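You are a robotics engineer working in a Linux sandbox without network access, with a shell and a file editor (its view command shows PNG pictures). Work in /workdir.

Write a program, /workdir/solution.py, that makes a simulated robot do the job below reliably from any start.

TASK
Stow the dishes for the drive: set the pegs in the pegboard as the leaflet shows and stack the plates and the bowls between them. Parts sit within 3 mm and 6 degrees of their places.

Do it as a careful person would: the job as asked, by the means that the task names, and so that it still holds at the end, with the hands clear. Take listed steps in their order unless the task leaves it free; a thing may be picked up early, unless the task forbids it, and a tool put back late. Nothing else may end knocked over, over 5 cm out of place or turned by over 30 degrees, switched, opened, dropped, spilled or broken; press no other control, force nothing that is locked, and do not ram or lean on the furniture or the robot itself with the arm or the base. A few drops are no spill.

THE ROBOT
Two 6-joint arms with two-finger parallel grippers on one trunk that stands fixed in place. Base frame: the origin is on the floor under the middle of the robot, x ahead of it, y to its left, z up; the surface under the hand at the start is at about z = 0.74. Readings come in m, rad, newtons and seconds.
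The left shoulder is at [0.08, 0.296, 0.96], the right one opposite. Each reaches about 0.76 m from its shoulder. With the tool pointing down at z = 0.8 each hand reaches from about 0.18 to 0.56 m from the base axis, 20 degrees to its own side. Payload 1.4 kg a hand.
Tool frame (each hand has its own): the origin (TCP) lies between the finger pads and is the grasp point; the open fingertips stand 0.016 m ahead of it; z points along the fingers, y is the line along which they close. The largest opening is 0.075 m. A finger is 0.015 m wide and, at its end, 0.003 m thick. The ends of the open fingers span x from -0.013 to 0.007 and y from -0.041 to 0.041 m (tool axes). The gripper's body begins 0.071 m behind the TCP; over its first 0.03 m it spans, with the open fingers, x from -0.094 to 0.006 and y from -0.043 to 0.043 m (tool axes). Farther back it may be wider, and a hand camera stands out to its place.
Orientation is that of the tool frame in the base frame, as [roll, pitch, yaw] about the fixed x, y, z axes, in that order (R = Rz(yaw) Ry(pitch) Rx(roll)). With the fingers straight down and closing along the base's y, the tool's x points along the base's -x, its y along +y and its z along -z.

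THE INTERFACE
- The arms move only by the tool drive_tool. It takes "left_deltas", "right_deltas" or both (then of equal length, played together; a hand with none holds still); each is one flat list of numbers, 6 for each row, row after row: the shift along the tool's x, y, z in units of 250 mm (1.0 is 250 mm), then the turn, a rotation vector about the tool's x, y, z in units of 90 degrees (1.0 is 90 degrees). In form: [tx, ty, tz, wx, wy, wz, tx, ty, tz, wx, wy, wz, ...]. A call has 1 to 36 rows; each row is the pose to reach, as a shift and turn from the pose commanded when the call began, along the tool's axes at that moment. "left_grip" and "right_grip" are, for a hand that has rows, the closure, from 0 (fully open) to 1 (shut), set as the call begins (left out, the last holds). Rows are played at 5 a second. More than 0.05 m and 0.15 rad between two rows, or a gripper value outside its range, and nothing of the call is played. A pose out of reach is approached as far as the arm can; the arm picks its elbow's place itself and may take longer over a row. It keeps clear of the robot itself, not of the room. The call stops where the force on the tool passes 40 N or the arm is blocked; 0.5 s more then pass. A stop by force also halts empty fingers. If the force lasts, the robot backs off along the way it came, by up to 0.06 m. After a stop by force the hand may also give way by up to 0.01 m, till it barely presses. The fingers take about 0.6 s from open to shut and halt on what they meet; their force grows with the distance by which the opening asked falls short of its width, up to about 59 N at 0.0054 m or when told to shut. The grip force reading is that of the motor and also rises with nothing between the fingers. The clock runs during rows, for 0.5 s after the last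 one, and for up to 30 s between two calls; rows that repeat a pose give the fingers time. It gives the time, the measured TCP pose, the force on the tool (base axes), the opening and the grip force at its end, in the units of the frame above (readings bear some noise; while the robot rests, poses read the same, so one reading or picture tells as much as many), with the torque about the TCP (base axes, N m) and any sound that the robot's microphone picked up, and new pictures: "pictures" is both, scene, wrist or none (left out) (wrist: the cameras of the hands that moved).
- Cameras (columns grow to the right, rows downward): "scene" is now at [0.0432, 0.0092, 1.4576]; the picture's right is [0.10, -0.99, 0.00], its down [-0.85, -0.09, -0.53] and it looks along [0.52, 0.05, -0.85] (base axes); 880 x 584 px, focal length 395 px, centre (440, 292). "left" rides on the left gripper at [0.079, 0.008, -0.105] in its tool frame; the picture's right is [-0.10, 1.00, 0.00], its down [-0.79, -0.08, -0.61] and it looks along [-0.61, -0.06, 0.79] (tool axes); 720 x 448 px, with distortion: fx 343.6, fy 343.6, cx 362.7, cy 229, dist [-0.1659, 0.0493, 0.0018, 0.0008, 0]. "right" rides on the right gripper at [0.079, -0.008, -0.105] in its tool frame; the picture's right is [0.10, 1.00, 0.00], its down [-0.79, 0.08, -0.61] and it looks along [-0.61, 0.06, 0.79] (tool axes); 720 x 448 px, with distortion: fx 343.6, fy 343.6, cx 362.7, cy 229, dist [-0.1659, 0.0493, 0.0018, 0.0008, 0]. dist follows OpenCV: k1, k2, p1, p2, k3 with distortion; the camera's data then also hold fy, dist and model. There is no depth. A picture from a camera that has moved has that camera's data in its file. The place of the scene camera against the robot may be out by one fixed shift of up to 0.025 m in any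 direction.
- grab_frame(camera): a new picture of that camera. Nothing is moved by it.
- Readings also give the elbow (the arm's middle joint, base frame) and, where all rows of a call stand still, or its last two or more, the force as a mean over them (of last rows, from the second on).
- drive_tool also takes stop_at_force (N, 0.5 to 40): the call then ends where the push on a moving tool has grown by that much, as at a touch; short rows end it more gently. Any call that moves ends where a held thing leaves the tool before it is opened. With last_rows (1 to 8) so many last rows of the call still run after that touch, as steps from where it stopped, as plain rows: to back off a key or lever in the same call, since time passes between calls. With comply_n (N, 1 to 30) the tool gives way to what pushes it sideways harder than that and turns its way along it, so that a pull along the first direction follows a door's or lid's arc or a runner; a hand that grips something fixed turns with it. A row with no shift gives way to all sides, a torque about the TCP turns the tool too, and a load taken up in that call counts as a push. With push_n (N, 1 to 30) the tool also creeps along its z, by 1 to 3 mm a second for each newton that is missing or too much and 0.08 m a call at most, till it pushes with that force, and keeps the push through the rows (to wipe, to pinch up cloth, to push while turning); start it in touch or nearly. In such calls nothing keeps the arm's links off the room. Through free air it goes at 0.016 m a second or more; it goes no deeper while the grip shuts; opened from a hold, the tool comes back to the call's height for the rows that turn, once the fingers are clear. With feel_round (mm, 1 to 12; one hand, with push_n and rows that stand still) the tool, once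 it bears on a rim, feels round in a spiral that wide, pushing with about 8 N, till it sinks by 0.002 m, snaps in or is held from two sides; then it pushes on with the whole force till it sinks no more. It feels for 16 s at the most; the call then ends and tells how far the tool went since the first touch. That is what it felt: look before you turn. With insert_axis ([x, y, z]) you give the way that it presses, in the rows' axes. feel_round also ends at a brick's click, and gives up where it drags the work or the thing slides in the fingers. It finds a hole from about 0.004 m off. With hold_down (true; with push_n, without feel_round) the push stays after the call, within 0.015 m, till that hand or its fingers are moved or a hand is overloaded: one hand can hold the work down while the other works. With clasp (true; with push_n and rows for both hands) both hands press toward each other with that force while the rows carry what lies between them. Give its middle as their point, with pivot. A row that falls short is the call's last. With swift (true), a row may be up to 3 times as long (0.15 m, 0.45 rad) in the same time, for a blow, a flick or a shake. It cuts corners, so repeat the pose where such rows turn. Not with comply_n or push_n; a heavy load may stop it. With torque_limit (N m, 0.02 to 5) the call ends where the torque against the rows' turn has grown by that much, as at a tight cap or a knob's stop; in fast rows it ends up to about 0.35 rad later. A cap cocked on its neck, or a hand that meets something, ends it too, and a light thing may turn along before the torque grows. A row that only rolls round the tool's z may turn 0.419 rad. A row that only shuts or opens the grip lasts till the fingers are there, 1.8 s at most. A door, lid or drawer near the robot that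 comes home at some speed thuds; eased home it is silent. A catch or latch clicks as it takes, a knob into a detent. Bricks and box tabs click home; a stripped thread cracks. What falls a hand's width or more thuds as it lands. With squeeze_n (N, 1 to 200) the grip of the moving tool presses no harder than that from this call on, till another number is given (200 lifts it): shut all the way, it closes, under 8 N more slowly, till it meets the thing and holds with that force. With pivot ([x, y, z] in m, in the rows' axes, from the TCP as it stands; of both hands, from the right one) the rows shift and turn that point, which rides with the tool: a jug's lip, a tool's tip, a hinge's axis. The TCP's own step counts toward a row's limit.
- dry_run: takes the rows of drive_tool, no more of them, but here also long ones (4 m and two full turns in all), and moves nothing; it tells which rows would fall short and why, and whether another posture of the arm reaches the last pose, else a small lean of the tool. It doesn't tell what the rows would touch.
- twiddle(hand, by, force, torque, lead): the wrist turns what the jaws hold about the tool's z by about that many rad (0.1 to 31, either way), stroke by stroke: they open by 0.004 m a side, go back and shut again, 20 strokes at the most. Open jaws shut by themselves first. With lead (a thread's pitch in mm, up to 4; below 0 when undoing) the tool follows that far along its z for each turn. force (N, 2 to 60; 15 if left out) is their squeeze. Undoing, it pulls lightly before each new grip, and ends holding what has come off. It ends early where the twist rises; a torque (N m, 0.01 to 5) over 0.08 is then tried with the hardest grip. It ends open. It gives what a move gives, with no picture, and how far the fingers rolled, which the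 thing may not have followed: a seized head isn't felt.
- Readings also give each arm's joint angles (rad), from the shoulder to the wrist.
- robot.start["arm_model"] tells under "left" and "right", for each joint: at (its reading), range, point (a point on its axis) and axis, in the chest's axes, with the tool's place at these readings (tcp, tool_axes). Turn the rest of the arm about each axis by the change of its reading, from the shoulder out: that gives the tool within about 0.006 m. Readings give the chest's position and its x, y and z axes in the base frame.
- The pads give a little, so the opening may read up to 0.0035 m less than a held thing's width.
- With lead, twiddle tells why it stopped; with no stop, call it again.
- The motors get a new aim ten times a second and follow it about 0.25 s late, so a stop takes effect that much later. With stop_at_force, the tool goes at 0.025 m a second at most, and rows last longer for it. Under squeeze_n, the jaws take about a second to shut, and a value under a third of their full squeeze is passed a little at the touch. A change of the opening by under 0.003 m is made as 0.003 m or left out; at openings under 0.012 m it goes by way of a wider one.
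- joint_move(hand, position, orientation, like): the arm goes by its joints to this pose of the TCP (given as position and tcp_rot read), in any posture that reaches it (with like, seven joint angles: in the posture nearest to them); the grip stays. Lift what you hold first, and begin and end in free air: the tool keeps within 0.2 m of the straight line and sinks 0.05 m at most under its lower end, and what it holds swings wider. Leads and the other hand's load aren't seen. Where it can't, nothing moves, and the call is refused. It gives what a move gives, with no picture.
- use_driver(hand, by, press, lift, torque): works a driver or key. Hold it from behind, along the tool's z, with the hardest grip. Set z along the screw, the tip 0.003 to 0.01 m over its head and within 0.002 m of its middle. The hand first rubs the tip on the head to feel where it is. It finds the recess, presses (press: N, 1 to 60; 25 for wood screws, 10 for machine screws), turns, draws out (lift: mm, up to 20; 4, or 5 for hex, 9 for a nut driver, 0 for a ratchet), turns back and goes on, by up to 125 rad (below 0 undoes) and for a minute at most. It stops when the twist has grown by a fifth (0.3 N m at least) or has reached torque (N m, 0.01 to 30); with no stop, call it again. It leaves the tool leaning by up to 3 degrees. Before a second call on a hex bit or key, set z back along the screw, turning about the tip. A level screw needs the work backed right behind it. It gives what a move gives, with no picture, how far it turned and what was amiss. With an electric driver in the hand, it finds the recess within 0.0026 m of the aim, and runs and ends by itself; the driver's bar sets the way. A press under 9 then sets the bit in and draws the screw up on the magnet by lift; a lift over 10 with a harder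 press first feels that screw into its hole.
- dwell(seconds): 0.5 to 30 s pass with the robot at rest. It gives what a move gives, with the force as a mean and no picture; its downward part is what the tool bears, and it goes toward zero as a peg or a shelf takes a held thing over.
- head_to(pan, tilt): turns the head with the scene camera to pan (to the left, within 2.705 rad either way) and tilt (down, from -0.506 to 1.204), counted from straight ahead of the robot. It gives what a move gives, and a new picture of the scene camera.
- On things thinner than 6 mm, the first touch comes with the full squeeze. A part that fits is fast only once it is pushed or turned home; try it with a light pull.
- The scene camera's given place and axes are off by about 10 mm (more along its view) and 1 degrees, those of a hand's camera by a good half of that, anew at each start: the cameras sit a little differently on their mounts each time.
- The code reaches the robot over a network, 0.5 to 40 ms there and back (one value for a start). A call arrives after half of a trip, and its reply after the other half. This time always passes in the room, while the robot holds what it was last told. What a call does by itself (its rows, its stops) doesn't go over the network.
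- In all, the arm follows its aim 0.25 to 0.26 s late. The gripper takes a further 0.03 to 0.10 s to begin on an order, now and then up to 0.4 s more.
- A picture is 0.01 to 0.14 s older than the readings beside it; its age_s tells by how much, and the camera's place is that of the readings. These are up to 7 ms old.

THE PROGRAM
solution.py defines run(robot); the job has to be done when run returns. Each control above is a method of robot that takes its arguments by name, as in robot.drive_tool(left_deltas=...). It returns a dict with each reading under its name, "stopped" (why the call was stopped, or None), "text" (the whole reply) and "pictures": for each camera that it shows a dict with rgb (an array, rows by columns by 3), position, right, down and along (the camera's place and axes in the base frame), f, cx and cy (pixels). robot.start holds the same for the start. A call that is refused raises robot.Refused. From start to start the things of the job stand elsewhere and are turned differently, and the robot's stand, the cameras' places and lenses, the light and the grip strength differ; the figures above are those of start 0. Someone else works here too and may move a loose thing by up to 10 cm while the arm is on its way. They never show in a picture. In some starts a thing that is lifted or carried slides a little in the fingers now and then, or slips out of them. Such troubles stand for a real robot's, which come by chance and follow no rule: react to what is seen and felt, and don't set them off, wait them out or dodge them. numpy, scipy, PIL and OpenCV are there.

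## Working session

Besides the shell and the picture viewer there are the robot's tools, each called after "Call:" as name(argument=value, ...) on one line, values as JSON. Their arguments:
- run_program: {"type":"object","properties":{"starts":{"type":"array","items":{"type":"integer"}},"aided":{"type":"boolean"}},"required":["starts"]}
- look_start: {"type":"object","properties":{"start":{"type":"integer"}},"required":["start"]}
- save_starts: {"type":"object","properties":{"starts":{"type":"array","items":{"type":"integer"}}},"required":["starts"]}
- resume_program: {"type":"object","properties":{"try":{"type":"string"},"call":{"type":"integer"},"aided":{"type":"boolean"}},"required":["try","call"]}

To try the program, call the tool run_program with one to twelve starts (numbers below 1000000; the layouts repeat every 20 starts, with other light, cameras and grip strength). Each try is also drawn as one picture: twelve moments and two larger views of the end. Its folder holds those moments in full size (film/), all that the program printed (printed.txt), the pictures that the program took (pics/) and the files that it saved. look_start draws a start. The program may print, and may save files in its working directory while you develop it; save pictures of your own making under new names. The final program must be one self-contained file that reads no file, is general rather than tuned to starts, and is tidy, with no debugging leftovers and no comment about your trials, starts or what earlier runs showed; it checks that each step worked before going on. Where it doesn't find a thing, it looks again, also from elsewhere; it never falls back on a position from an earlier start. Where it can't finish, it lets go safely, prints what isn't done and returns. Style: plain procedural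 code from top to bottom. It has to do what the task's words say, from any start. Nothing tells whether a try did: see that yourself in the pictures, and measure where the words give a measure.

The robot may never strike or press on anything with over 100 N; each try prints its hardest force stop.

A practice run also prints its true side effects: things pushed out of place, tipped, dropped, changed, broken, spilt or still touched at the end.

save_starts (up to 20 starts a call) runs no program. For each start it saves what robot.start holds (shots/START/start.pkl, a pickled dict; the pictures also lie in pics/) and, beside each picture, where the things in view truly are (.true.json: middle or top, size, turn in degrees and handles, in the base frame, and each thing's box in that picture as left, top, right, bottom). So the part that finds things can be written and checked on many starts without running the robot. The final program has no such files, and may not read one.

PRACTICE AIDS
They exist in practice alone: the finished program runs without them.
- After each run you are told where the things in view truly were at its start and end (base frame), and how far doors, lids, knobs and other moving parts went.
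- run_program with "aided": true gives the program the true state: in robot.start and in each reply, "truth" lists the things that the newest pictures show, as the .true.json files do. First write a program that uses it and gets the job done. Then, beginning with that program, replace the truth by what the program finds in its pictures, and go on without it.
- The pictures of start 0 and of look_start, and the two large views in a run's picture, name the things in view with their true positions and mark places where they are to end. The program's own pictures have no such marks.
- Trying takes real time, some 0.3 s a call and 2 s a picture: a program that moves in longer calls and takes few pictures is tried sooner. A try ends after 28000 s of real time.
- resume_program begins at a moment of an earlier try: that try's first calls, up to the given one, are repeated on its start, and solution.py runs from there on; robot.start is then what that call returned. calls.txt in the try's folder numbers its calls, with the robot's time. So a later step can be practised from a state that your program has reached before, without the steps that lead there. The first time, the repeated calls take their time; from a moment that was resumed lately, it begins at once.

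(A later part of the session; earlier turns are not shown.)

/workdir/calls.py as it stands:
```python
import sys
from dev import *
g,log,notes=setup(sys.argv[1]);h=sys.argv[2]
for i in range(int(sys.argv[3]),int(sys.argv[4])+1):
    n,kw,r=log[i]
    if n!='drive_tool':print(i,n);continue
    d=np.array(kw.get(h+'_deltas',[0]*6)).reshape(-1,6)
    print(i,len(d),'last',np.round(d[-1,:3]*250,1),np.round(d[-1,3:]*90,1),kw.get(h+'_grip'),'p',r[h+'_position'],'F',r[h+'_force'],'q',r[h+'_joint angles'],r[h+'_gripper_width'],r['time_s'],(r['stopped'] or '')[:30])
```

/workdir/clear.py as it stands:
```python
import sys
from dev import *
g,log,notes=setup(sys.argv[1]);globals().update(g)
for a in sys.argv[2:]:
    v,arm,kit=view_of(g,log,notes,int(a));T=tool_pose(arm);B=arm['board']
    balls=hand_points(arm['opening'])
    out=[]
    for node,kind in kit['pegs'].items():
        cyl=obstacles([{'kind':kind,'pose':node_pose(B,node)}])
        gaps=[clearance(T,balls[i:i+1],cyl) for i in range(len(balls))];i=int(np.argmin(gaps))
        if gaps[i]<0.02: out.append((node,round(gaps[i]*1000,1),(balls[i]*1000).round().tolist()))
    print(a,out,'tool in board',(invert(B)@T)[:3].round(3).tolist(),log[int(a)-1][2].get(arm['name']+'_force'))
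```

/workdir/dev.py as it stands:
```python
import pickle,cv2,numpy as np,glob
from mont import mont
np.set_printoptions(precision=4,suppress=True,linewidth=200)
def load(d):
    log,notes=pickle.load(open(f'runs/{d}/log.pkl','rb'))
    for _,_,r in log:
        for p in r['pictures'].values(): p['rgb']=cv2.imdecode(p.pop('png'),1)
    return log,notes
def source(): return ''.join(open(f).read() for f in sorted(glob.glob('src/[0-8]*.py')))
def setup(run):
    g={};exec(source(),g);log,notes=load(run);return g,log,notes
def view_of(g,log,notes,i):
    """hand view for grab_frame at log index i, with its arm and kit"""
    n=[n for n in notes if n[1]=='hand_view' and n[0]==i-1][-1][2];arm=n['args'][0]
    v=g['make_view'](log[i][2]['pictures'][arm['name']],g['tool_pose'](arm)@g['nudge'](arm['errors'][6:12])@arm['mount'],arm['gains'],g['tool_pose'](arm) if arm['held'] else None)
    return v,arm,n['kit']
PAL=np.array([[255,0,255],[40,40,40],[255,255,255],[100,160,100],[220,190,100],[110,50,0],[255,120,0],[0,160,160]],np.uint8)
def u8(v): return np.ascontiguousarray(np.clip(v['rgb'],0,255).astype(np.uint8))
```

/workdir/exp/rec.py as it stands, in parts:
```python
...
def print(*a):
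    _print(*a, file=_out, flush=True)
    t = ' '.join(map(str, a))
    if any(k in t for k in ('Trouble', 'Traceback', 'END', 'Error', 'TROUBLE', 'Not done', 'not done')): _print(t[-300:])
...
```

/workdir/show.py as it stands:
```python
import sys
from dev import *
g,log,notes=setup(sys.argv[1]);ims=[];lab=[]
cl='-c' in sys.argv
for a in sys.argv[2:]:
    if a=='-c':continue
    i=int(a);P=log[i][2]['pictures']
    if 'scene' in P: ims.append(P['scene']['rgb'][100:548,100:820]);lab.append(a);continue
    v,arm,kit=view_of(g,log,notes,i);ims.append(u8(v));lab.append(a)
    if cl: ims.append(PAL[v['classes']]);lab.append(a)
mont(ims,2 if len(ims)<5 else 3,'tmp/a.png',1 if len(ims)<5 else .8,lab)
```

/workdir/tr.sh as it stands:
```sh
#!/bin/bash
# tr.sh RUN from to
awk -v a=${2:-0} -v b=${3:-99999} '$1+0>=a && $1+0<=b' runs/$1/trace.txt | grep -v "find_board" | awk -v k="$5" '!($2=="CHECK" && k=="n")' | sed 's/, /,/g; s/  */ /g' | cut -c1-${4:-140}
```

View /workdir/tmp/a.png

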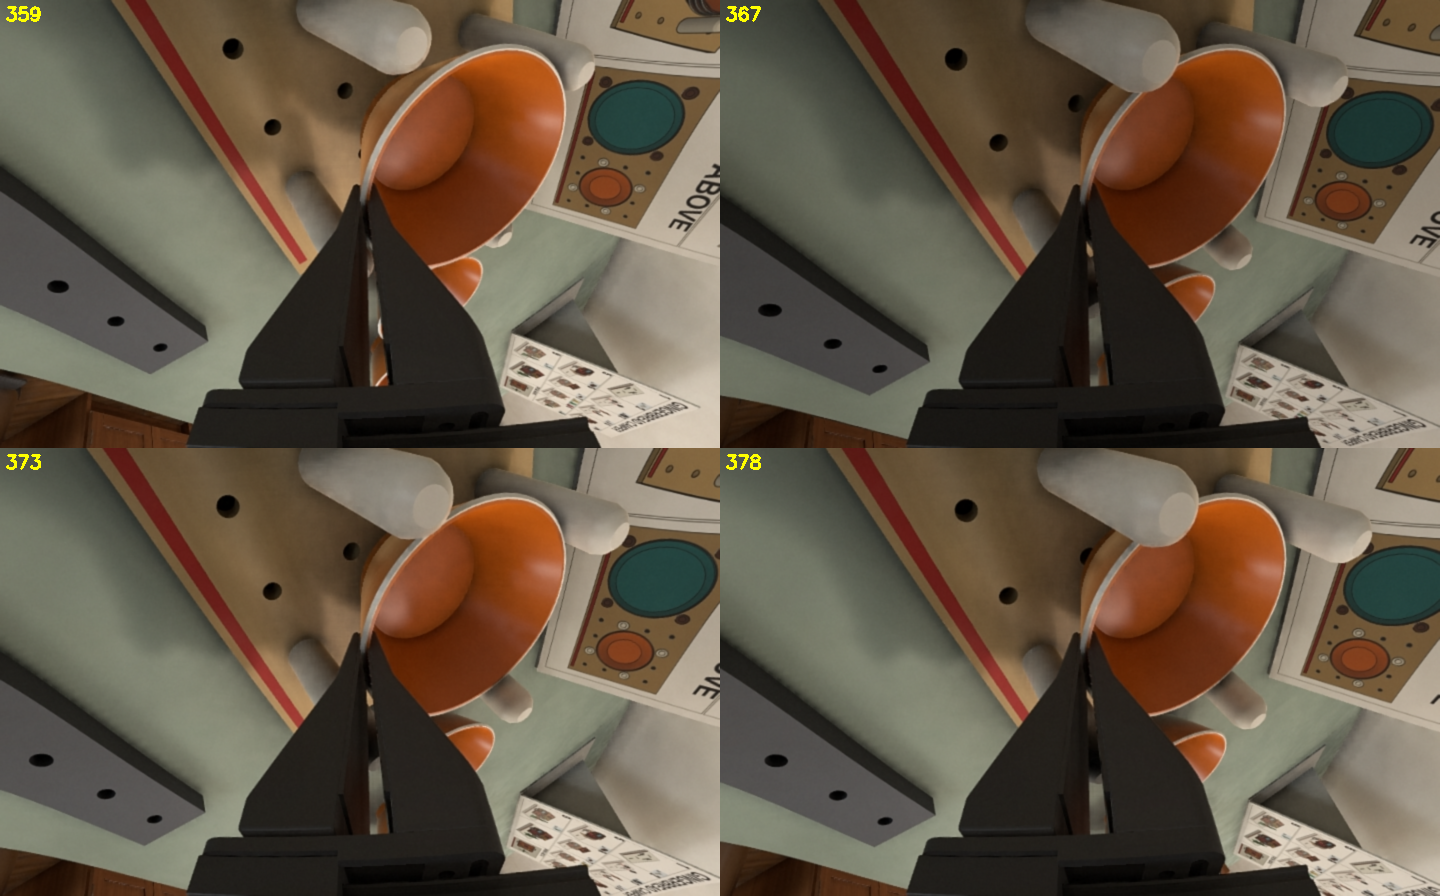

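```bash
cd /workdir && python3 clear.py 019_start11 507 515 525 530 534 546 557; python3 calls.py 019_start11 right 516 561 | cut -c1-190; python3 show.py 019_start11 525 534 557 565
```

```text
507 [] tool in board [[-0.906, 0.263, 0.33, -0.019], [0.375, 0.861, 0.344, -0.129], [-0.194, 0.436, -0.879, 0.104]] None
515 [((2, 0), np.float64(19.9), [-15.0, -5.0, 8.0, 0.0])] tool in board [[-0.91, 0.269, 0.314, -0.02], [0.374, 0.859, 0.35, -0.129], [-0.176, 0.437, -0.882, 0.087]] [8.2, 1.8, -1.9]
525 [((2, 0), np.float64(14.0), [-23.0, -6.0, 0.0, 0.0])] tool in board [[-0.911, 0.27, 0.312, -0.021], [0.374, 0.86, 0.348, -0.13], [-0.174, 0.433, -0.884, 0.074]] [0.6, 0.1, 2.1]
530 [((2, 0), np.float64(16.4), [-15.0, -5.0, 8.0, 0.0])] tool in board [[-0.911, 0.269, 0.314, -0.021], [0.374, 0.859, 0.349, -0.13], [-0.176, 0.435, -0.883, 0.078]] [8.5, 2.8, -1.9]
534 [((2, 0), np.float64(16.4), [-23.0, -1.0, 0.0, 0.0])] tool in board [[-0.911, 0.269, 0.312, -0.023], [0.374, 0.859, 0.351, -0.13], [-0.173, 0.436, -0.883, 0.075]] [5.2, 1.8, -1.9]
546 [((2, 0), np.float64(16.8), [-23.0, -1.0, 0.0, 0.0])] tool in board [[-0.908, 0.263, 0.325, -0.023], [0.376, 0.855, 0.358, -0.13], [-0.184, 0.447, -0.875, 0.075]] [7.9, 1.3, -0.5]
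557 [((2, 0), np.float64(17.0), [-23.0, -1.0, 0.0, 0.0])] tool in board [[-0.904, 0.257, 0.341, -0.024], [0.378, 0.853, 0.36, -0.131], [-0.198, 0.455, -0.868, 0.074]] [7.2, 2.8, -2.5]
516 grab_frame
517 5 last [ 10.6 -15.3  23.8] [1.4 2.3 0.8] None p [0.5253, -0.0965, 0.8383] F [0.9, 0.3, 2.4] q [0.269, 0.792, 0.0, 1.365, 0.564, 1.262, 0.553] 0.0022 659.0 
518 4 last [12.8 -9.4  4.1] [1.7 2.8 1. ] None p [0.5198, -0.0981, 0.8299] F [0.9, 0.7, 3.3] q [0.269, 0.803, 0.0, 1.377, 0.569, 1.262, 0.553] 0.0022 660.3 
519 3 last [ 2.3 -0.3 -3.3] [0.1 0.2 0.1] None p [0.5197, -0.0982, 0.8299] F [4.0, 2.4, 2.2] q [0.269, 0.803, 0.0, 1.377, 0.569, 1.262, 0.553] 0.0022 661.4 
520 3 last [ 1.1 -0.7 -0.2] [0.2 0.3 0.1] None p [0.5196, -0.0983, 0.8297] F [-2.6, -0.3, 0.9] q [0.269, 0.803, 0.0, 1.377, 0.569, 1.262, 0.553] 0.0022 662.5 
521 3 last [-12.    4.7   1.9] [-1.1 -2.9 -0.9] None p [0.5217, -0.0985, 0.8297] F [1.5, 1.0, 1.9] q [0.269, 0.803, 0.0, 1.377, 0.562, 1.265, 0.553] 0.0022 663.6 
522 3 last [-1.3  1.7  0.1] [-0.6 -0.2 -0.1] None p [0.5219, -0.0985, 0.8296] F [-0.6, 0.5, 1.3] q [0.269, 0.803, 0.0, 1.377, 0.56, 1.265, 0.553] 0.0022 664.7 
523 3 last [-1.5  0.8  0.2] [-0.2 -0.3 -0.1] None p [0.5235, -0.098, 0.83] F [0.7, 1.8, 1.4] q [0.269, 0.803, 0.0, 1.379, 0.552, 1.265, 0.553] 0.0022 665.8 
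524 3 last [ 7.  -3.9 -1.2] [1.  1.6 0.6] None p [0.5228, -0.0982, 0.829] F [0.6, 0.1, 2.1] q [0.267, 0.803, 0.0, 1.382, 0.55, 1.265, 0.553] 0.0022 666.9 
525 grab_frame
526 3 last [-11.9  14.2 -19.4] [-1.8 -3.  -1.1] None p [0.5232, -0.0983, 0.8304] F [8.4, 2.0, -2.4] q [0.267, 0.801, 0.0, 1.382, 0.55, 1.265, 0.553] 0.0022 668.1 
527 3 last [-1.7  2.  -3. ] [-0.2 -0.4 -0.1] None p [0.5232, -0.0982, 0.8307] F [5.3, 2.2, -2.4] q [0.267, 0.799, 0.0, 1.382, 0.55, 1.265, 0.553] 0.0022 669.3 
528 3 last [-1.3  1.8 -2.6] [-0.2 -0.3 -0.1] None p [0.5237, -0.0979, 0.8339] F [7.6, 2.1, -3.0] q [0.269, 0.792, 0.0, 1.382, 0.55, 1.265, 0.553] 0.0022 670.4 
529 3 last [ 4.1 -1.   4.2] [-0.4  1.1  0.2] None p [0.5218, -0.0985, 0.8319] F [8.5, 2.8, -1.9] q [0.267, 0.792, 0.0, 1.389, 0.55, 1.264, 0.553] 0.0022 671.5 
530 grab_frame
531 3 last [-3.1  1.9  1.9] [-0.8 -0.9 -0.4] None p [0.5232, -0.0978, 0.8308] F [9.7, 3.2, -2.0] q [0.267, 0.792, 0.0, 1.396, 0.532, 1.262, 0.553] 0.0022 672.7 
532 3 last [10.3 -5.4 -0.7] [1.1 2.2 0.8] None p [0.5209, -0.0978, 0.8302] F [9.9, 2.2, -2.7] q [0.269, 0.791, 0.0, 1.401, 0.534, 1.262, 0.553] 0.0022 673.8 
533 3 last [ 2.  -3.9  0.7] [1.  0.2 0.2] None p [0.5199, -0.0989, 0.8296] F [5.2, 1.8, -1.9] q [0.267, 0.791, 0.0, 1.401, 0.541, 1.262, 0.553] 0.0022 674.9 
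534 grab_frame
535 3 last [-12.    9.   -4.7] [-1.7 -2.8 -1.1] None p [0.5205, -0.0993, 0.831] F [8.1, 3.5, -2.6] q [0.267, 0.789, 0.0, 1.401, 0.541, 1.262, 0.553] 0.0022 676.1 
536 3 last [-1.  -1.8  4.8] [-0.1 -0.2 -0. ] None p [0.5228, -0.0984, 0.8304] F [7.4, 1.8, -1.5] q [0.267, 0.787, 0.0, 1.412, 0.517, 1.262, 0.553] 0.0022 677.3 
537 3 last [12.1 -5.1 -0.7] [0.9 2.6 0.9] None p [0.5203, -0.0989, 0.8298] F [6.7, 1.9, -2.1] q [0.267, 0.787, 0.0, 1.412, 0.527, 1.26, 0.553] 0.0022 678.4 
538 3 last [-7.8  5.   1.3] [-1.4 -1.8 -0.8] None p [0.5218, -0.0979, 0.8304] F [8.1, 2.4, -2.2] q [0.267, 0.787, 0.0, 1.414, 0.518, 1.257, 0.553] 0.0022 679.5 
539 3 last [-1.3 -1.3  0.5] [ 0.4 -0.4 -0.1] None p [0.522, -0.098, 0.8301] F [9.6, 2.1, 0.3] q [0.267, 0.785, 0.0, 1.417, 0.513, 1.257, 0.553] 0.0022 680.6 
540 3 last [ 7.7 -4.4 -0.9] [1.  1.7 0.7] None p [0.521, -0.0981, 0.8298] F [5.9, 1.9, -1.9] q [0.267, 0.785, 0.0, 1.417, 0.517, 1.257, 0.553] 0.0022 681.7 
541 grab_frame
542 3 last [-10.6   8.9  -6.4] [-1.5 -2.5 -1. ] None p [0.5216, -0.0982, 0.8322] F [8.9, 3.5, -2.7] q [0.265, 0.778, 0.0, 1.419, 0.515, 1.257, 0.553] 0.0022 682.9 
543 3 last [ 2.4 -3.6  4.9] [0.3 0.4 0.2] None p [0.5215, -0.0983, 0.8309] F [7.8, 2.5, -1.6] q [0.265, 0.778, 0.0, 1.426, 0.506, 1.257, 0.553] 0.0022 684.0 
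544 3 last [ 9.  -5.4 -0.6] [1.2 1.9 0.8] None p [0.52, -0.0991, 0.8302] F [7.4, 1.5, -1.5] q [0.265, 0.778, 0.0, 1.426, 0.513, 1.257, 0.553] 0.0022 685.1 
545 3 last [-6.6  3.2  1.1] [-0.9 -1.5 -0.6] None p [0.5202, -0.099, 0.8303] F [7.9, 1.3, -0.5] q [0.265, 0.778, 0.0, 1.428, 0.511, 1.257, 0.553] 0.0022 686.3 
546 grab_frame
547 3 last [-4.7  4.7 -4.8] [-0.7 -1.1 -0.4] None p [0.5209, -0.0986, 0.8315] F [9.8, 1.9, -2.1] q [0.265, 0.773, 0.0, 1.435, 0.499, 1.257, 0.553] 0.0022 687.5 
548 3 last [ 3.9 -4.5  5.5] [0.4 0.6 0.3] None p [0.5208, -0.099, 0.8301] F [9.3, 2.5, -0.8] q [0.265, 0.771, 0.0, 1.445, 0.487, 1.257, 0.553] 0.0022 688.6 
549 3 last [10.5 -6.5 -0.4] [1.3 2.2 0.8] None p [0.5196, -0.0992, 0.8297] F [9.4, 1.8, -1.3] q [0.265, 0.771, 0.0, 1.445, 0.492, 1.257, 0.553] 0.0022 689.7 
550 grab_frame
551 3 last [-11.    8.5  -4.6] [-1.6 -2.6 -1. ] None p [0.52, -0.0993, 0.8308] F [10.2, 2.8, -2.4] q [0.265, 0.768, 0.0, 1.449, 0.489, 1.257, 0.553] 0.0022 690.9 
552 3 last [ 1.8 -2.8  4.3] [0.2 0.3 0.1] None p [0.5206, -0.099, 0.8306] F [8.4, 1.8, -1.2] q [0.265, 0.768, 0.0, 1.45, 0.483, 1.257, 0.553] 0.0022 692.0 
553 3 last [-0.6  0.2  0.5] [-0.1 -0.2 -0.1] None p [0.5206, -0.0991, 0.8306] F [7.6, 1.8, -1.1] q [0.264, 0.768, 0.0, 1.45, 0.483, 1.257, 0.553] 0.0022 693.1 
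554 3 last [-1.5  0.8  0.3] [-0.2 -0.3 -0.1] None p [0.5227, -0.099, 0.831] F [7.5, 2.5, -1.2] q [0.264, 0.768, 0.0, 1.452, 0.473, 1.257, 0.553] 0.0022 694.2 
555 3 last [ 7.1 -4.4 -1.3] [1.  1.7 0.7] None p [0.5206, -0.0995, 0.8297] F [7.5, 3.6, -2.0] q [0.264, 0.766, 0.0, 1.459, 0.471, 1.257, 0.553] 0.0022 695.4 
556 3 last [ 4.1 -2.8  0.7] [0.4 0.7 0.3] None p [0.5197, -0.1, 0.829] F [7.2, 2.8, -2.5] q [0.264, 0.764, 0.0, 1.463, 0.473, 1.257, 0.553] 0.0022 696.5 
557 grab_frame
558 3 last [-11.1  10.8  -4.6] [-2.4 -2.6 -1.1] None p [0.5215, -0.0989, 0.8303] F [8.0, 2.5, -2.0] q [0.264, 0.764, 0.0, 1.463, 0.463, 1.251, 0.553] 0.0022 697.7 
559 3 last [-0.2 -0.6 -2.8] [ 0.5 -0.1  0.1] None p [0.5215, -0.0995, 0.8306] F [8.9, 2.6, -2.3] q [0.262, 0.763, 0.0, 1.464, 0.463, 1.251, 0.553] 0.0022 698.8 
560 3 last [ 5.2 -4.5  6.4] [0.1 1.2 0.4] None p [0.5211, -0.0995, 0.83] F [8.4, 2.6, -1.1] q [0.262, 0.763, 0.0, 1.464, 0.463, 1.25, 0.553] 0.0022 699.9 
561 3 last [0.7 0.1 0.3] [-0.1  0.2  0. ] None p [0.521, -0.0995, 0.83] F [8.0, 2.3, -0.5] q [0.262, 0.763, 0.0, 1.466, 0.461, 1.25, 0.553] 0.0022 701.0 
```

View /workdir/tmp/a.png

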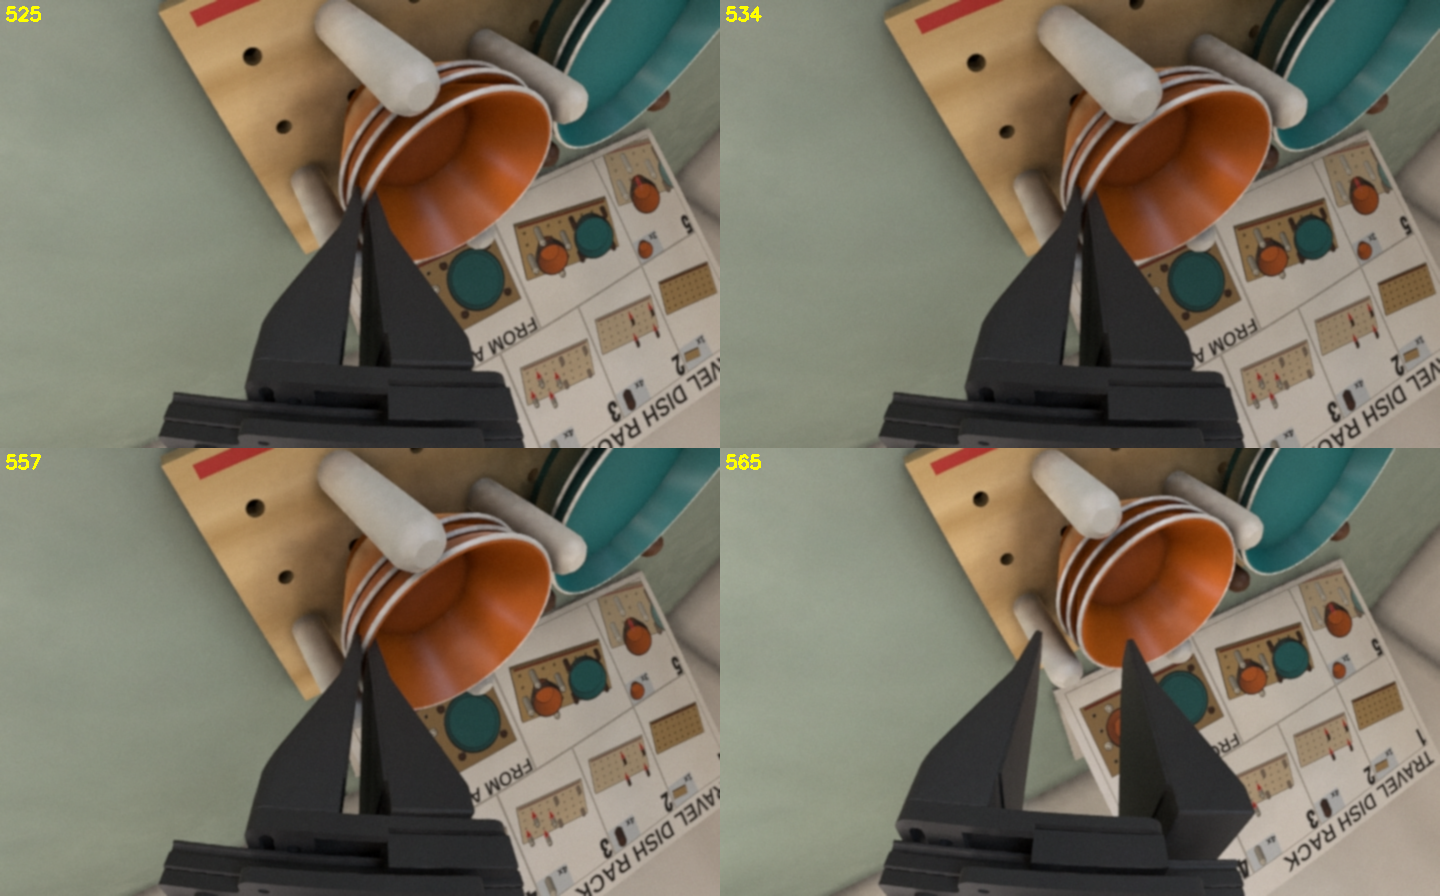

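```bash
cd /workdir && cat > drift.py <<'E'
import sys,pickle,numpy as np,glob
np.set_printoptions(precision=1,suppress=True,linewidth=200)
for run in sorted(glob.glob('runs/'+sys.argv[1]+'_start*')):
    log,notes=pickle.load(open(f'{run}/log.pkl','rb'))
    marks=[(i,t,k) for i,t,k in notes if t in('set_peg','stack_dish','let_go')]
    out=[]
    for (i,t,k),(j,t2,k2) in zip(marks,marks[1:]):
        if t!='let_go' and t2=='let_go':
            arm=k['args'][1];h=arm['name'];d=np.zeros(7);last=None;n=0
            for name,kw,r in log[i+3:j+1]:
                if name!='drive_tool':continue
                q=np.array(r[h+'_joint angles'])
                rows=len(kw[h+'_deltas'])//6
                if last is not None and abs(q[3]-last[3])<0.015 and rows<7: d+=q-last;n+=1
                last=q
            out.append('%s%s:%d/%d'%(arm['held']['kind'][0],h[0],d[3]*1000,n))
    print(run[5:],' '.join(out))
E
python3 drift.py 019; python3 drift.py 018
```

```text
019_start11 sl:4/15 sl:20/78 sl:0/8 sl:-4/12 tr:0/5 tr:0/7 tr:0/13 tr:0/4 pl:0/14 pl:3/15 br:0/3 br:2/14 br:119/45
019_start12 sl:4/9 sr:1/6 sl:2/7 sr:0/2 tr:4/12 tr:1/28 tr:0/5
019_start14 sl:8/9 sl:-5/27 sl:0/1 sl:-2/8 tl:2/4 tl:-2/6 tl:-4/6 tl:-2/3 pl:0/13 pl:-2/13 bl:-4/21 br:-7/14 br:-12/13
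019_start15 sl:-38/18 sl:-2/8 sl:-1/15 sr:0/7 tr:0/7 tr:1/6 tr:0/11 tr:0/5 pl:0/14 pl:2/9 br:-6/11 br:0/8 br:0/21
019_start17 sl:0/14 sl:0/6 sl:0/4 sl:-2/5 tl:2/19 tl:-2/2 tl:0/5 tl:-2/4 pl:2/20 pl:0/7 bl:-2/16 br:-4/15 br:-2/22
019_start18 
019_start4 sl:3/11 sl:0/7 sl:0/3 sl:-20/10 tl:-2/14 tr:-16/4 tl:0/17 tl:-2/5 pl:-4/20 pl:2/9 bl:-53/24 br:-6/16 br:0/15
019_start5 sl:-26/201 sl:0/9 sl:-2/5 sl:0/9 tl:0/7 tl:0/36 tl:-10/19 tl:1/12 pl:-2/17 pl:-2/17 pl:-4/14 bl:-4/17
019_start6 sl:0/6 sl:-7/18 sl:0/7 sl:0/7 tr:10/11 tr:0/9 tr:11/10 tr:-4/3 pl:-8/20 pl:-2/15 br:-4/23 br:-3/22 br:-10/22
019_start7 sl:2/28 sl:0/1 sl:-2/32 sl:-1/14 tl:0/8 tl:-2/15 tl:5/8 tl:-5/13 pl:-3/16 pl:-4/18 bl:-11/26 bl:-4/22 br:2/13
019_start8 sl:-2/10 sr:2/6 sl:0/7 sr:2/8 tr:0/15 tr:34/16 tr:2/13 tr:-16/26 pl:2/8 pl:4/15 br:0/15 br:2/19 br:-2/13
019_start9 sl:0/6
018_start0 sl:-111/35 sl:-24/27 sl:4/10 sl:0/3 tl:-48/21 tl:-8/15 tr:0/14 tl:-3/14 tl:2/24 pl:0/11 pl:-4/27 bl:3/15 br:4/16 br:-2/7
018_start1 sl:2/5 sl:2/11 sl:2/7 sr:0/23 tr:2/19 tr:0/11 tr:0/7 tr:-2/4 pl:4/11 pl:2/17 br:0/14 br:-2/11 br:-7/7
018_start13 sl:0/17 sl:2/18 sl:0/19 sl:-2/6 tl:2/11 tr:-2/4 tr:-2/4 tr:-2/4 pl:0/9 pl:0/11 bl:0/17 br:0/7 br:-2/7
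018_start16 sl:-2/6 sl:8/27 sl:-1/7 sr:4/13 tr:20/44 tr:-12/5 tr:0/13 tr:0/8 pl:2/12 pl:3/10 br:0/9 br:0/5 br:2/14
018_start19 sl:-4/3 sl:-17/16 sl:-2/6 sl:-7/6 tl:2/12 tr:0/6 tl:-4/13 tl:-7/8 pl:2/16 pl:-2/18 br:-3/26 br:11/12 br:2/6
018_start2 sl:0/16 sl:4/13 sl:1/13 sl:1/5 tl:-10/6 tl:2/10 tl:2/10 tl:-2/14 pl:0/14 pl:3/25 bl:-10/18 bl:0/16 br:2/24
018_start3 sl:5/12 sr:2/4 sl:0/9 sl:0/15 tr:0/5 tr:0/4 tr:0/5 tr:0/8 pr:-5/13 pl:0/12 br:0/10 br:0/8 br:0/16
018_start5 
```

```bash
cd /workdir && ./tr.sh 019_start11 62 176 130 | grep -v settle; python3 show.py 019_start11 85 112 155 172
```

```text
62 find_upright [[-1.3,-1.3,-1.1],[0.9,-3.0,2.0]]
66 set_fingers (18.9,53.9)
70 sight ('thing',[6.3,-4.8,16.9],'axis',[-1.2,0.7],'hold',[13.3,0.2,32.2],0.4)
76 sight ('thing',[2.8,-0.7,6.1],'axis',[-0.2,-0.2],'hold',[13.2,0.1,32.4],0.47)
81 sight ('thing',[1.3,-0.2,4.9],'axis',[0.2,-0.3],'hold',[13.3,0.1,32.3],0.49)
84 lower (747.0,'off',5.2,[583.0,64.5,752.2])
85 sight ('thing',[-0.4,0.7,9.9],'axis',[0.6,-0.6],'hold',[13.4,0.1,32.2],0.48)
86 lower (761.4,'off',-0.3,[585.9,63.5,761.1])
87 sight ('thing',[1.8,-0.5,4.5],'axis',[0.1,-0.2],'hold',[13.2,0.1,32.4],0.47)
90 lower (748.5,'off',3.7,[583.3,64.4,752.2])
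92 sight ('thing',[0.5,0.4,9.8],'axis',[0.4,-0.4],'hold',[13.3,0.1,32.3],0.46)
95 lower (761.1,'off',1.7,[587.8,62.3,762.8])
96 sight ('thing',[3.9,-1.3,8.4],'axis',[-0.6,0.2],'hold',[13.2,0.1,32.4],0.47)
99 sight ('thing',[2.8,-0.7,7.5],'axis',[-0.2,0.0],'hold',[13.3,0.1,32.3],0.47)
101 sight ('thing',[2.3,-1.0,7.3],'axis',[-0.2,0.1],'hold',[13.3,0.1,32.2],0.46)
104 lower (747.2,'off',5.2,[583.5,64.0,752.4])
105 sight ('thing',[-0.1,0.3,9.8],'axis',[0.6,-0.4],'hold',[13.4,0.0,32.2],0.47)
106 lower (761.5,'off',-0.5,[586.5,63.1,761.0])
107 sight ('thing',[1.7,-0.5,4.6],'axis',[0.0,0.0],'hold',[13.3,0.0,32.3],0.45)
110 lower (748.3,'off',4.2,[584.2,64.2,752.5])
112 sight ('thing',[0.7,0.1,9.8],'axis',[0.5,-0.3],'hold',[13.5,0.0,32.0],0.47)
116 lower (761.0,'off',-0.8,[587.7,63.2,760.2])
117 sight ('thing',[3.3,-0.9,3.8],'axis',[-0.0,0.1],'hold',[13.5,0.0,32.0],0.46)
122 sight ('thing',[3.9,-1.0,4.5],'axis',[-0.2,0.2],'hold',[13.4,0.0,32.2],0.47)
127 sight ('thing',[1.2,-1.3,3.9],'axis',[0.4,0.3],'hold',[13.5,-0.0,32.0],0.45)
130 lower (748.4,'off',4.0,[582.7,63.5,752.4])
132 sight ('thing',[-0.4,-0.5,10.0],'axis',[0.6,0.2],'hold',[13.6,0.0,31.7],0.47)
134 lower (761.3,'off',-0.9,[584.8,61.4,760.4])
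135 sight ('thing',[0.5,-1.5,6.1],'axis',[-0.0,0.6],'hold',[13.6,0.0,31.8],0.45)
140 sight ('thing',[3.8,-2.3,6.9],'axis',[-0.8,0.8],'hold',[13.5,0.0,31.9],0.45)
145 sight ('thing',[0.6,-0.4,4.4],'axis',[0.0,0.3],'hold',[13.6,-0.0,31.8],0.46)
150 sight ('thing',[2.5,-1.3,5.2],'axis',[-0.4,0.6],'hold',[13.6,-0.0,31.8],0.46)
155 sight ('thing',[-1.2,0.8,1.8],'axis',[0.4,0.1],'hold',[13.6,-0.1,31.8],0.46)
162 sight ('thing',[1.0,-0.3,5.5],'axis',[-0.3,0.5],'hold',[13.6,-0.0,31.8],0.44)
167 sight ('thing',[2.7,-1.2,6.8],'axis',[-0.6,0.7],'hold',[13.5,-0.1,31.9],0.45)
170 lower (748.0,'off',4.5,[584.8,63.2,752.5])
172 sight ('thing',[2.3,-1.2,-0.6],'axis',[0.0,0.6],'hold',[13.8,-0.1,31.3],0.47)
172 let_go [586.2,62.3,752.9]
174 set_fingers (30.7,0.0)
176 CHECK [0.2,0.1,0.1] [0.2,-0.1] 1.0
176 transfer ======== short t=215 real=396
176 plan ('left',2.7,[335.0,-95.3,756.1],[454.1,173.5,754.0],-30.0)
```

View /workdir/tmp/a.png

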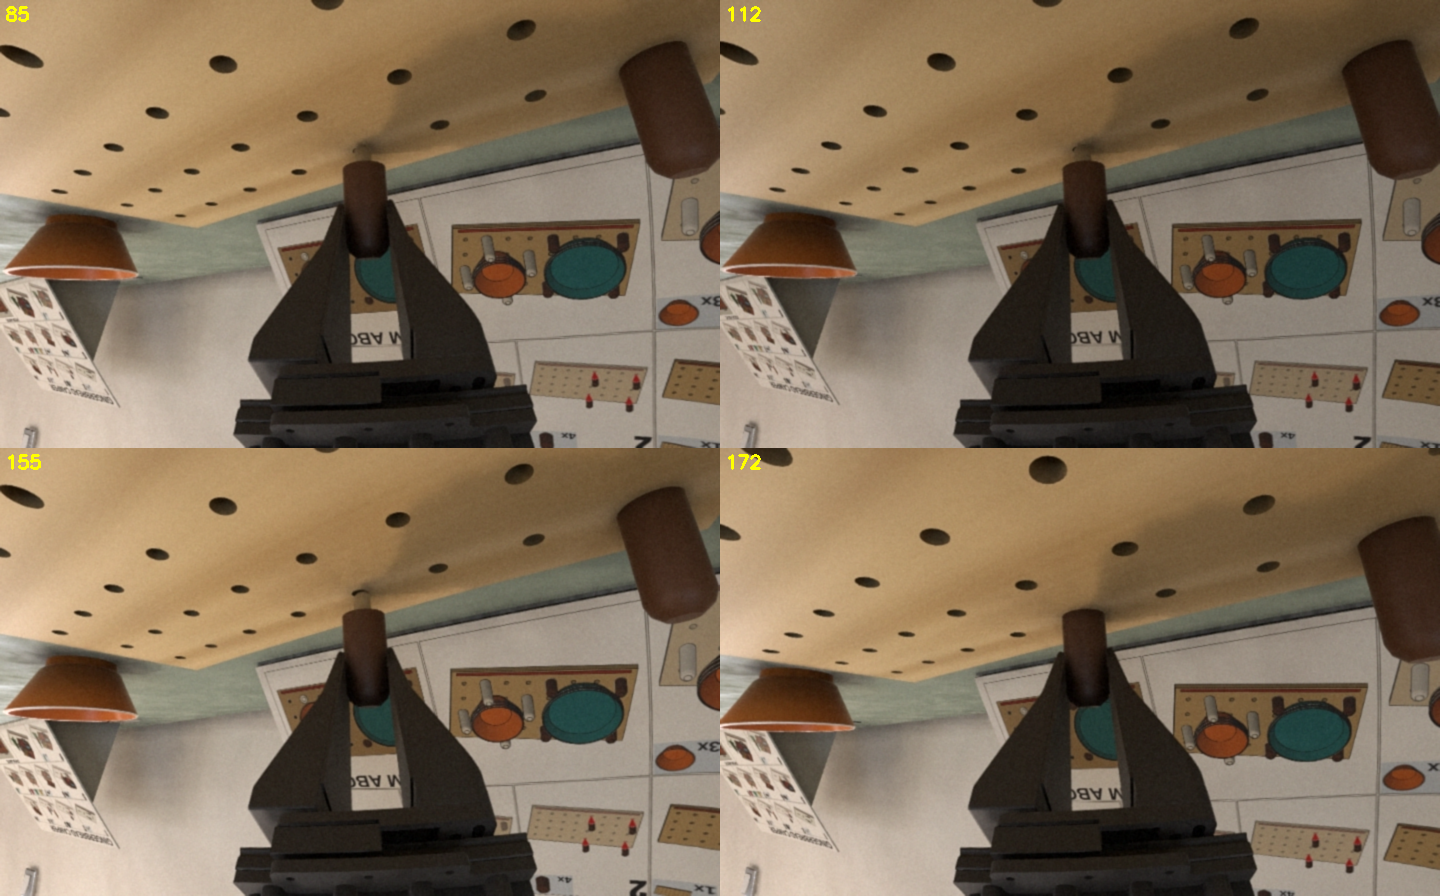

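```bash
cd /workdir && cat > pecks.py <<'E'
import sys,re,glob,numpy as np
for run in sorted(sum([glob.glob('runs/'+a+'_start*') for a in sys.argv[1:]],[])):
    L=open(run+'/trace.txt').read().split('\n');seq=[];prev='';tilt=None
    for l in L:
        m=re.search(r'transfer ======== (\w+)',l)
        if m: kind=m[1];seq=[];ns=0
        m=re.search(r"plan \('(\w+)'.*, ([-\d.]+)\)",l)
        if m: arm,tilt=m[1][0],-float(m[2])
        if ' lower ' in l and tilt is not None: low=float(re.search(r'lower \(([\d.]+)',l)[1])<755
        m=re.search(r"sight \('thing', \[([^\]]*)\].*, ([\d.]+)\)$",l)
        if m:
            ns+=1
            if locals().get('low'): seq.append(m[1].replace(' ',''));low=False
            last=m[1].replace(' ','')
        if ('let_go' in l or 'did not go' in l) and kind in('short','tall') and len(seq)>1: print(run[5:],kind[0],arm,int(tilt),ns,' '.join(seq[:-1][:7]),'=>',last)
E
python3 pecks.py 018 019
```

```text
019_start11 s l 40 24 -0.4,0.7,9.9 0.5,0.4,9.8 -0.1,0.3,9.8 0.7,0.1,9.8 -0.4,-0.5,10.0 => 2.3,-1.2,-0.6
019_start17 t l 35 6 -0.4,0.2,9.8 => 1.3,-0.4,-1.2
019_start5 s l 50 82 0.6,-0.5,10.6 0.3,-0.8,10.6 0.8,-0.1,10.5 1.3,-0.4,10.5 2.4,0.1,10.3 1.5,-0.4,10.3 3.8,0.3,4.4 => -1.4,-2.4,10.9
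019_start5 s l 50 72 0.9,0.6,10.7 1.5,0.7,10.6 1.1,0.9,10.7 1.6,0.1,10.7 0.7,0.1,10.8 1.0,0.3,10.7 0.4,-0.6,10.9 => 0.7,-0.6,10.9
019_start5 s l 50 71 0.9,0.6,10.8 1.4,0.1,10.7 1.1,-0.3,10.8 1.1,-0.5,10.7 1.0,1.0,10.7 2.3,0.6,10.6 0.9,0.1,10.7 => 2.4,-0.0,2.5
019_start5 t l 50 13 4.2,-1.8,0.6 4.7,-1.7,0.6 4.2,-1.4,0.6 => 1.1,-0.2,0.3
019_start6 s l 45 4 -9.0,0.2,2.0 => -0.3,-0.0,0.1
019_start8 t r 35 5 -1.6,-0.8,11.1 => -0.5,-0.2,0.4
```

```bash
cd /workdir && ./tr.sh 019_start5 20 175 130 | grep -v "settle" | head -70; grep -n "Trouble\|transfer\|plan\|CHECK" runs/019_start5/trace.txt | cut -c1-140
```

```text
21 refit_arm (3,1.5)
23 refit_arm (4,1.7)
25 refit_arm (5,1.6)
25 refit_arm (5,1.4)
25 calibrate ('left',[17.1,-5.1,0.2,-1.2,15.6,-32.5,5.2,-2.8,-6.1,-0.5,-6.1,2.5,-0.3,0.4,-2.1,11.1,20.7,0.2],array([0.9852,1.0281,
25 transfer ======== short t=47 real=78
25 plan ('left',3.3,[460.9,194.2,756.1],[709.5,315.9,754.0],-50.0)
28 find_upright [[-1.3,-0.4,-1.4],[-1.2,-0.4,-1.5]]
31 set_fingers (18.6,54.5)
35 track_board ([0.1,-2.7,-0.2],[0.1,0.1,-0.1])
35 sight ('thing',[10.7,4.5,18.1],'axis',[-8.2,-1.2],'hold',[14.9,-0.2,32.0],0.39)
39 sight ('thing',[3.6,1.9,15.8],'axis',[-2.2,-0.3],'hold',[15.0,-0.2,31.4],0.48)
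45 sight ('thing',[5.1,-0.5,13.0],'axis',[-2.2,0.1],'hold',[15.1,-0.2,31.3],0.44)
50 sight ('thing',[5.0,0.7,11.4],'axis',[-1.6,-0.1],'hold',[14.5,-0.2,32.8],0.56)
55 sight ('thing',[2.3,0.2,11.0],'axis',[-1.6,-0.1],'hold',[15.0,-0.1,31.4],0.47)
60 sight ('thing',[1.8,-0.1,10.8],'axis',[-1.4,-0.0],'hold',[15.1,-0.1,31.3],0.29)
62 sight ('thing',[3.1,-0.2,11.4],'axis',[-1.7,-0.0],'hold',[15.1,-0.1,31.3],0.46)
65 lower (747.2,'off',5.8,[711.0,312.6,753.0])
66 sight ('thing',[0.6,-0.5,10.6],'axis',[-0.2,0.1],'hold',[15.5,-0.1,30.8],0.47)
68 lower (761.5,'off',-0.9,[713.9,312.0,760.5])
69 sight ('thing',[2.8,-0.4,3.4],'axis',[-1.1,-0.0],'hold',[15.3,-0.1,31.1],0.46)
73 sight ('thing',[1.3,-0.8,3.2],'axis',[-0.7,0.0],'hold',[15.3,-0.1,31.0],0.45)
78 sight ('thing',[0.1,0.7,3.7],'axis',[-0.3,-0.4],'hold',[15.4,-0.1,30.9],0.47)
83 sight ('thing',[3.6,-0.5,6.0],'axis',[-1.2,-0.1],'hold',[15.3,-0.1,31.1],0.45)
86 sight ('thing',[2.0,-0.6,6.1],'axis',[-0.6,-0.1],'hold',[15.4,-0.1,30.9],0.48)
89 lower (748.5,'off',4.7,[710.5,312.2,753.2])
90 sight ('thing',[0.3,-0.8,10.6],'axis',[0.3,-0.0],'hold',[15.6,-0.1,30.6],0.47)
93 lower (761.7,'off',-1.7,[713.0,312.2,760.0])
94 sight ('thing',[3.1,-0.6,5.3],'axis',[-0.6,-0.1],'hold',[15.3,-0.1,31.0],0.47)
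97 sight ('thing',[1.1,-0.9,4.6],'axis',[-0.0,-0.1],'hold',[15.7,-0.1,30.6],0.49)
102 sight ('thing',[6.0,0.7,9.1],'axis',[-1.2,-0.4],'hold',[15.1,-0.1,31.2],0.46)
105 sight ('thing',[2.6,0.3,7.1],'axis',[-0.3,-0.3],'hold',[15.2,-0.1,31.1],0.47)
108 lower (747.0,'off',5.7,[711.0,313.3,752.7])
109 sight ('thing',[0.8,-0.1,10.5],'axis',[0.6,-0.3],'hold',[15.5,-0.1,30.8],0.47)
112 lower (761.3,'off',2.3,[715.1,313.2,763.6])
113 sight ('thing',[4.9,0.6,9.1],'axis',[-0.9,-0.4],'hold',[15.2,-0.1,31.2],0.46)
118 sight ('thing',[0.9,0.0,6.9],'axis',[0.3,-0.3],'hold',[15.4,-0.1,30.9],0.47)
121 sight ('thing',[3.1,0.2,8.0],'axis',[-0.3,-0.3],'hold',[15.2,-0.1,31.1],0.46)
124 lower (747.1,'off',6.1,[711.5,312.8,753.1])
125 sight ('thing',[1.3,-0.4,10.5],'axis',[0.8,-0.3],'hold',[15.6,-0.1,30.7],0.47)
127 lower (761.8,'off',1.2,[714.9,312.5,763.0])
128 sight ('thing',[5.5,-0.2,8.3],'axis',[-0.5,-0.4],'hold',[15.2,-0.1,31.2],0.46)
133 sight ('thing',[0.0,-1.0,5.2],'axis',[1.0,-0.3],'hold',[15.4,-0.1,30.9],0.47)
138 sight ('thing',[3.2,0.7,6.9],'axis',[0.3,-0.6],'hold',[15.4,-0.1,30.9],0.49)
143 sight ('thing',[4.4,0.4,7.7],'axis',[-0.1,-0.6],'hold',[15.2,-0.1,31.1],0.46)
146 sight ('thing',[2.4,0.0,6.9],'axis',[0.5,-0.5],'hold',[15.3,-0.1,31.0],0.47)
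148 lower (747.2,'off',6.0,[712.6,313.0,753.3])
149 sight ('thing',[2.4,0.1,10.3],'axis',[1.0,-0.5],'hold',[15.5,-0.1,30.8],0.46)
153 lower (762.0,'off',3.6,[720.3,312.0,765.7])
154 track_board ([0.2,-0.4,0.5],[0.1,-0.0,-0.0])
154 sight ('thing',[9.6,0.2,10.9],'axis',[-1.1,-0.7],'hold',[15.1,-0.1,31.3],0.47)
156 sight ('thing',[2.3,-0.6,6.6],'axis',[1.2,-0.5],'hold',[15.4,-0.1,30.9],0.46)
158 lower (747.2,'off',5.9,[711.2,312.8,753.2])
159 sight ('thing',[1.5,-0.4,10.3],'axis',[2.1,-0.4],'hold',[15.6,-0.1,30.7],0.46)
160 lower (761.9,'off',-0.4,[714.3,312.8,761.4])
161 sight ('thing',[4.0,0.5,4.1],'axis',[1.4,-0.4],'hold',[15.5,-0.1,30.8],0.46)
166 sight ('thing',[4.5,0.3,5.4],'axis',[1.3,-0.4],'hold',[15.5,-0.1,30.8],0.47)
171 sight ('thing',[3.0,-0.0,6.3],'axis',[1.6,-0.4],'hold',[15.5,-0.1,30.8],0.46)
174 lower (748.9,'off',4.4,[712.1,311.9,753.3])
35:25 transfer ======== short t=47 real=78
36:25    plan ('left', 3.3, [460.9, 194.2, 756.1], [709.5, 315.9, 754.0], -50.0)
364:Trouble: the short peg did not go into its hole
372:379 transfer ======== short t=409 real=784
631:Trouble: the short peg did not go into its hole
639:644 transfer ======== short t=671 real=1267
900:924    CHECK [-0.6, 0.0, 0.3] [0.3, 0.1] 1.0
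901:924 transfer ======== short t=959 real=1799
902:924    plan ('left', 3.8, [479.5, 312.6, 756.0], [709.5, 315.9, 754.0], -50.0)
924:950    CHECK [0.8, -0.1, -0.5] [1.5, 0.3] 0.98
925:950 transfer ======== short t=993 real=1850
926:950    plan ('left', 3.5, [467.0, 233.2, 756.0], [695.2, 196.7, 754.0], -50.0)
947:973    CHECK [0.3, -0.1, 0.1] [-0.3, 0.1] 0.98
948:973 transfer ======== short t=1026 real=1901
949:973    plan ('left', 1.5, [441.8, 75.6, 756.1], [576.0, 211.1, 754.0], -25.0)
974:1001    CHECK [-0.8, 0.3, 0.7] [-0.4, 0.0] 1.0
975:1001 transfer ======== tall t=1064 real=1960
976:1001    plan ('left', 4.2, [435.7, 35.9, 756.0], [685.6, 117.3, 754.0], -55.0)
1000:1027    CHECK [-0.2, 0.0, 0.3] [-0.0, 0.0] 0.51
1001:1027 transfer ======== tall t=1100 real=2016
1002:1027    plan ('left', 3.1, [473.7, 273.3, 755.9], [636.3, 42.7, 754.0], -50.0)
1075:1092    CHECK [-0.5, 0.0, 0.3] [-0.2, 0.2] 0.62
1076:1092 transfer ======== tall t=1178 real=2141
1077:1092    plan ('left', 0.8, [454.7, 154.6, 755.8], [610.9, 166.6, 754.0], -35.0)
1122:1135    CHECK [0.2, -0.3, -0.2] [0.3, 0.0] 0.68
1123:1135 transfer ======== tall t=1224 real=2216
1124:1135    plan ('left', 0.3, [448.3, 115.0, 755.9], [561.6, 92.0, 754.0], -30.0)
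1149:1165    CHECK [-0.1, 0.2, 0.1] [0.0, -0.1] 0.78
1150:1165 transfer ======== plate t=1259 real=2274
1151:1165    plan ('left', 1.9, [489.9, 497.0, 770.8], [642.8, 263.5, 784.3], -9.0)
1196:1206    CHECK [4.0, -1.8, 0.1] [-0.2, 0.0] 0.93
1197:Trouble: the plate does not sit in its place
1205:1208 transfer ======== plate t=1312 real=2352
1206:1208    plan ('left', 2.6, [659.7, 266.2, 770.8], [642.8, 263.5, 784.3], -18.0)
1259:1253    CHECK [-0.1, -1.0, 0.4] [-0.3, -0.1] 0.86
1260:1253 transfer ======== plate t=1363 real=2436
1261:1253    plan ('left', 2.5, [694.8, 490.0, 770.6], [642.8, 263.5, 793.5], -18.0)
1303:1291    CHECK [0.5, -0.6, 0.1] [-0.2, -0.2] 0.88
1304:1291 transfer ======== bowl t=1405 real=2506
1305:1291    plan ('left', 1.8, [440.5, -129.4, 788.2], [623.6, 104.6, 801.8], -18.0)
1351:1334    CHECK [-0.7, -0.9, 1.1] [-0.6, 0.0] 0.82
1352:1334 transfer ======== bowl t=1456 real=2607
1353:1334    plan ('left', 4.0, [605.0, -63.9, 787.9], [623.6, 104.6, 811.8], -26.9)
1358:Trouble: the bowl was missed
1360:    transfer(kit, arms, kind)
1364:  File "solution.py", line 1201, in transfer
1370:    raise Trouble(f"the {NAME[kind]} was missed")
1371:<run_path>.Trouble: the bowl was missed
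```

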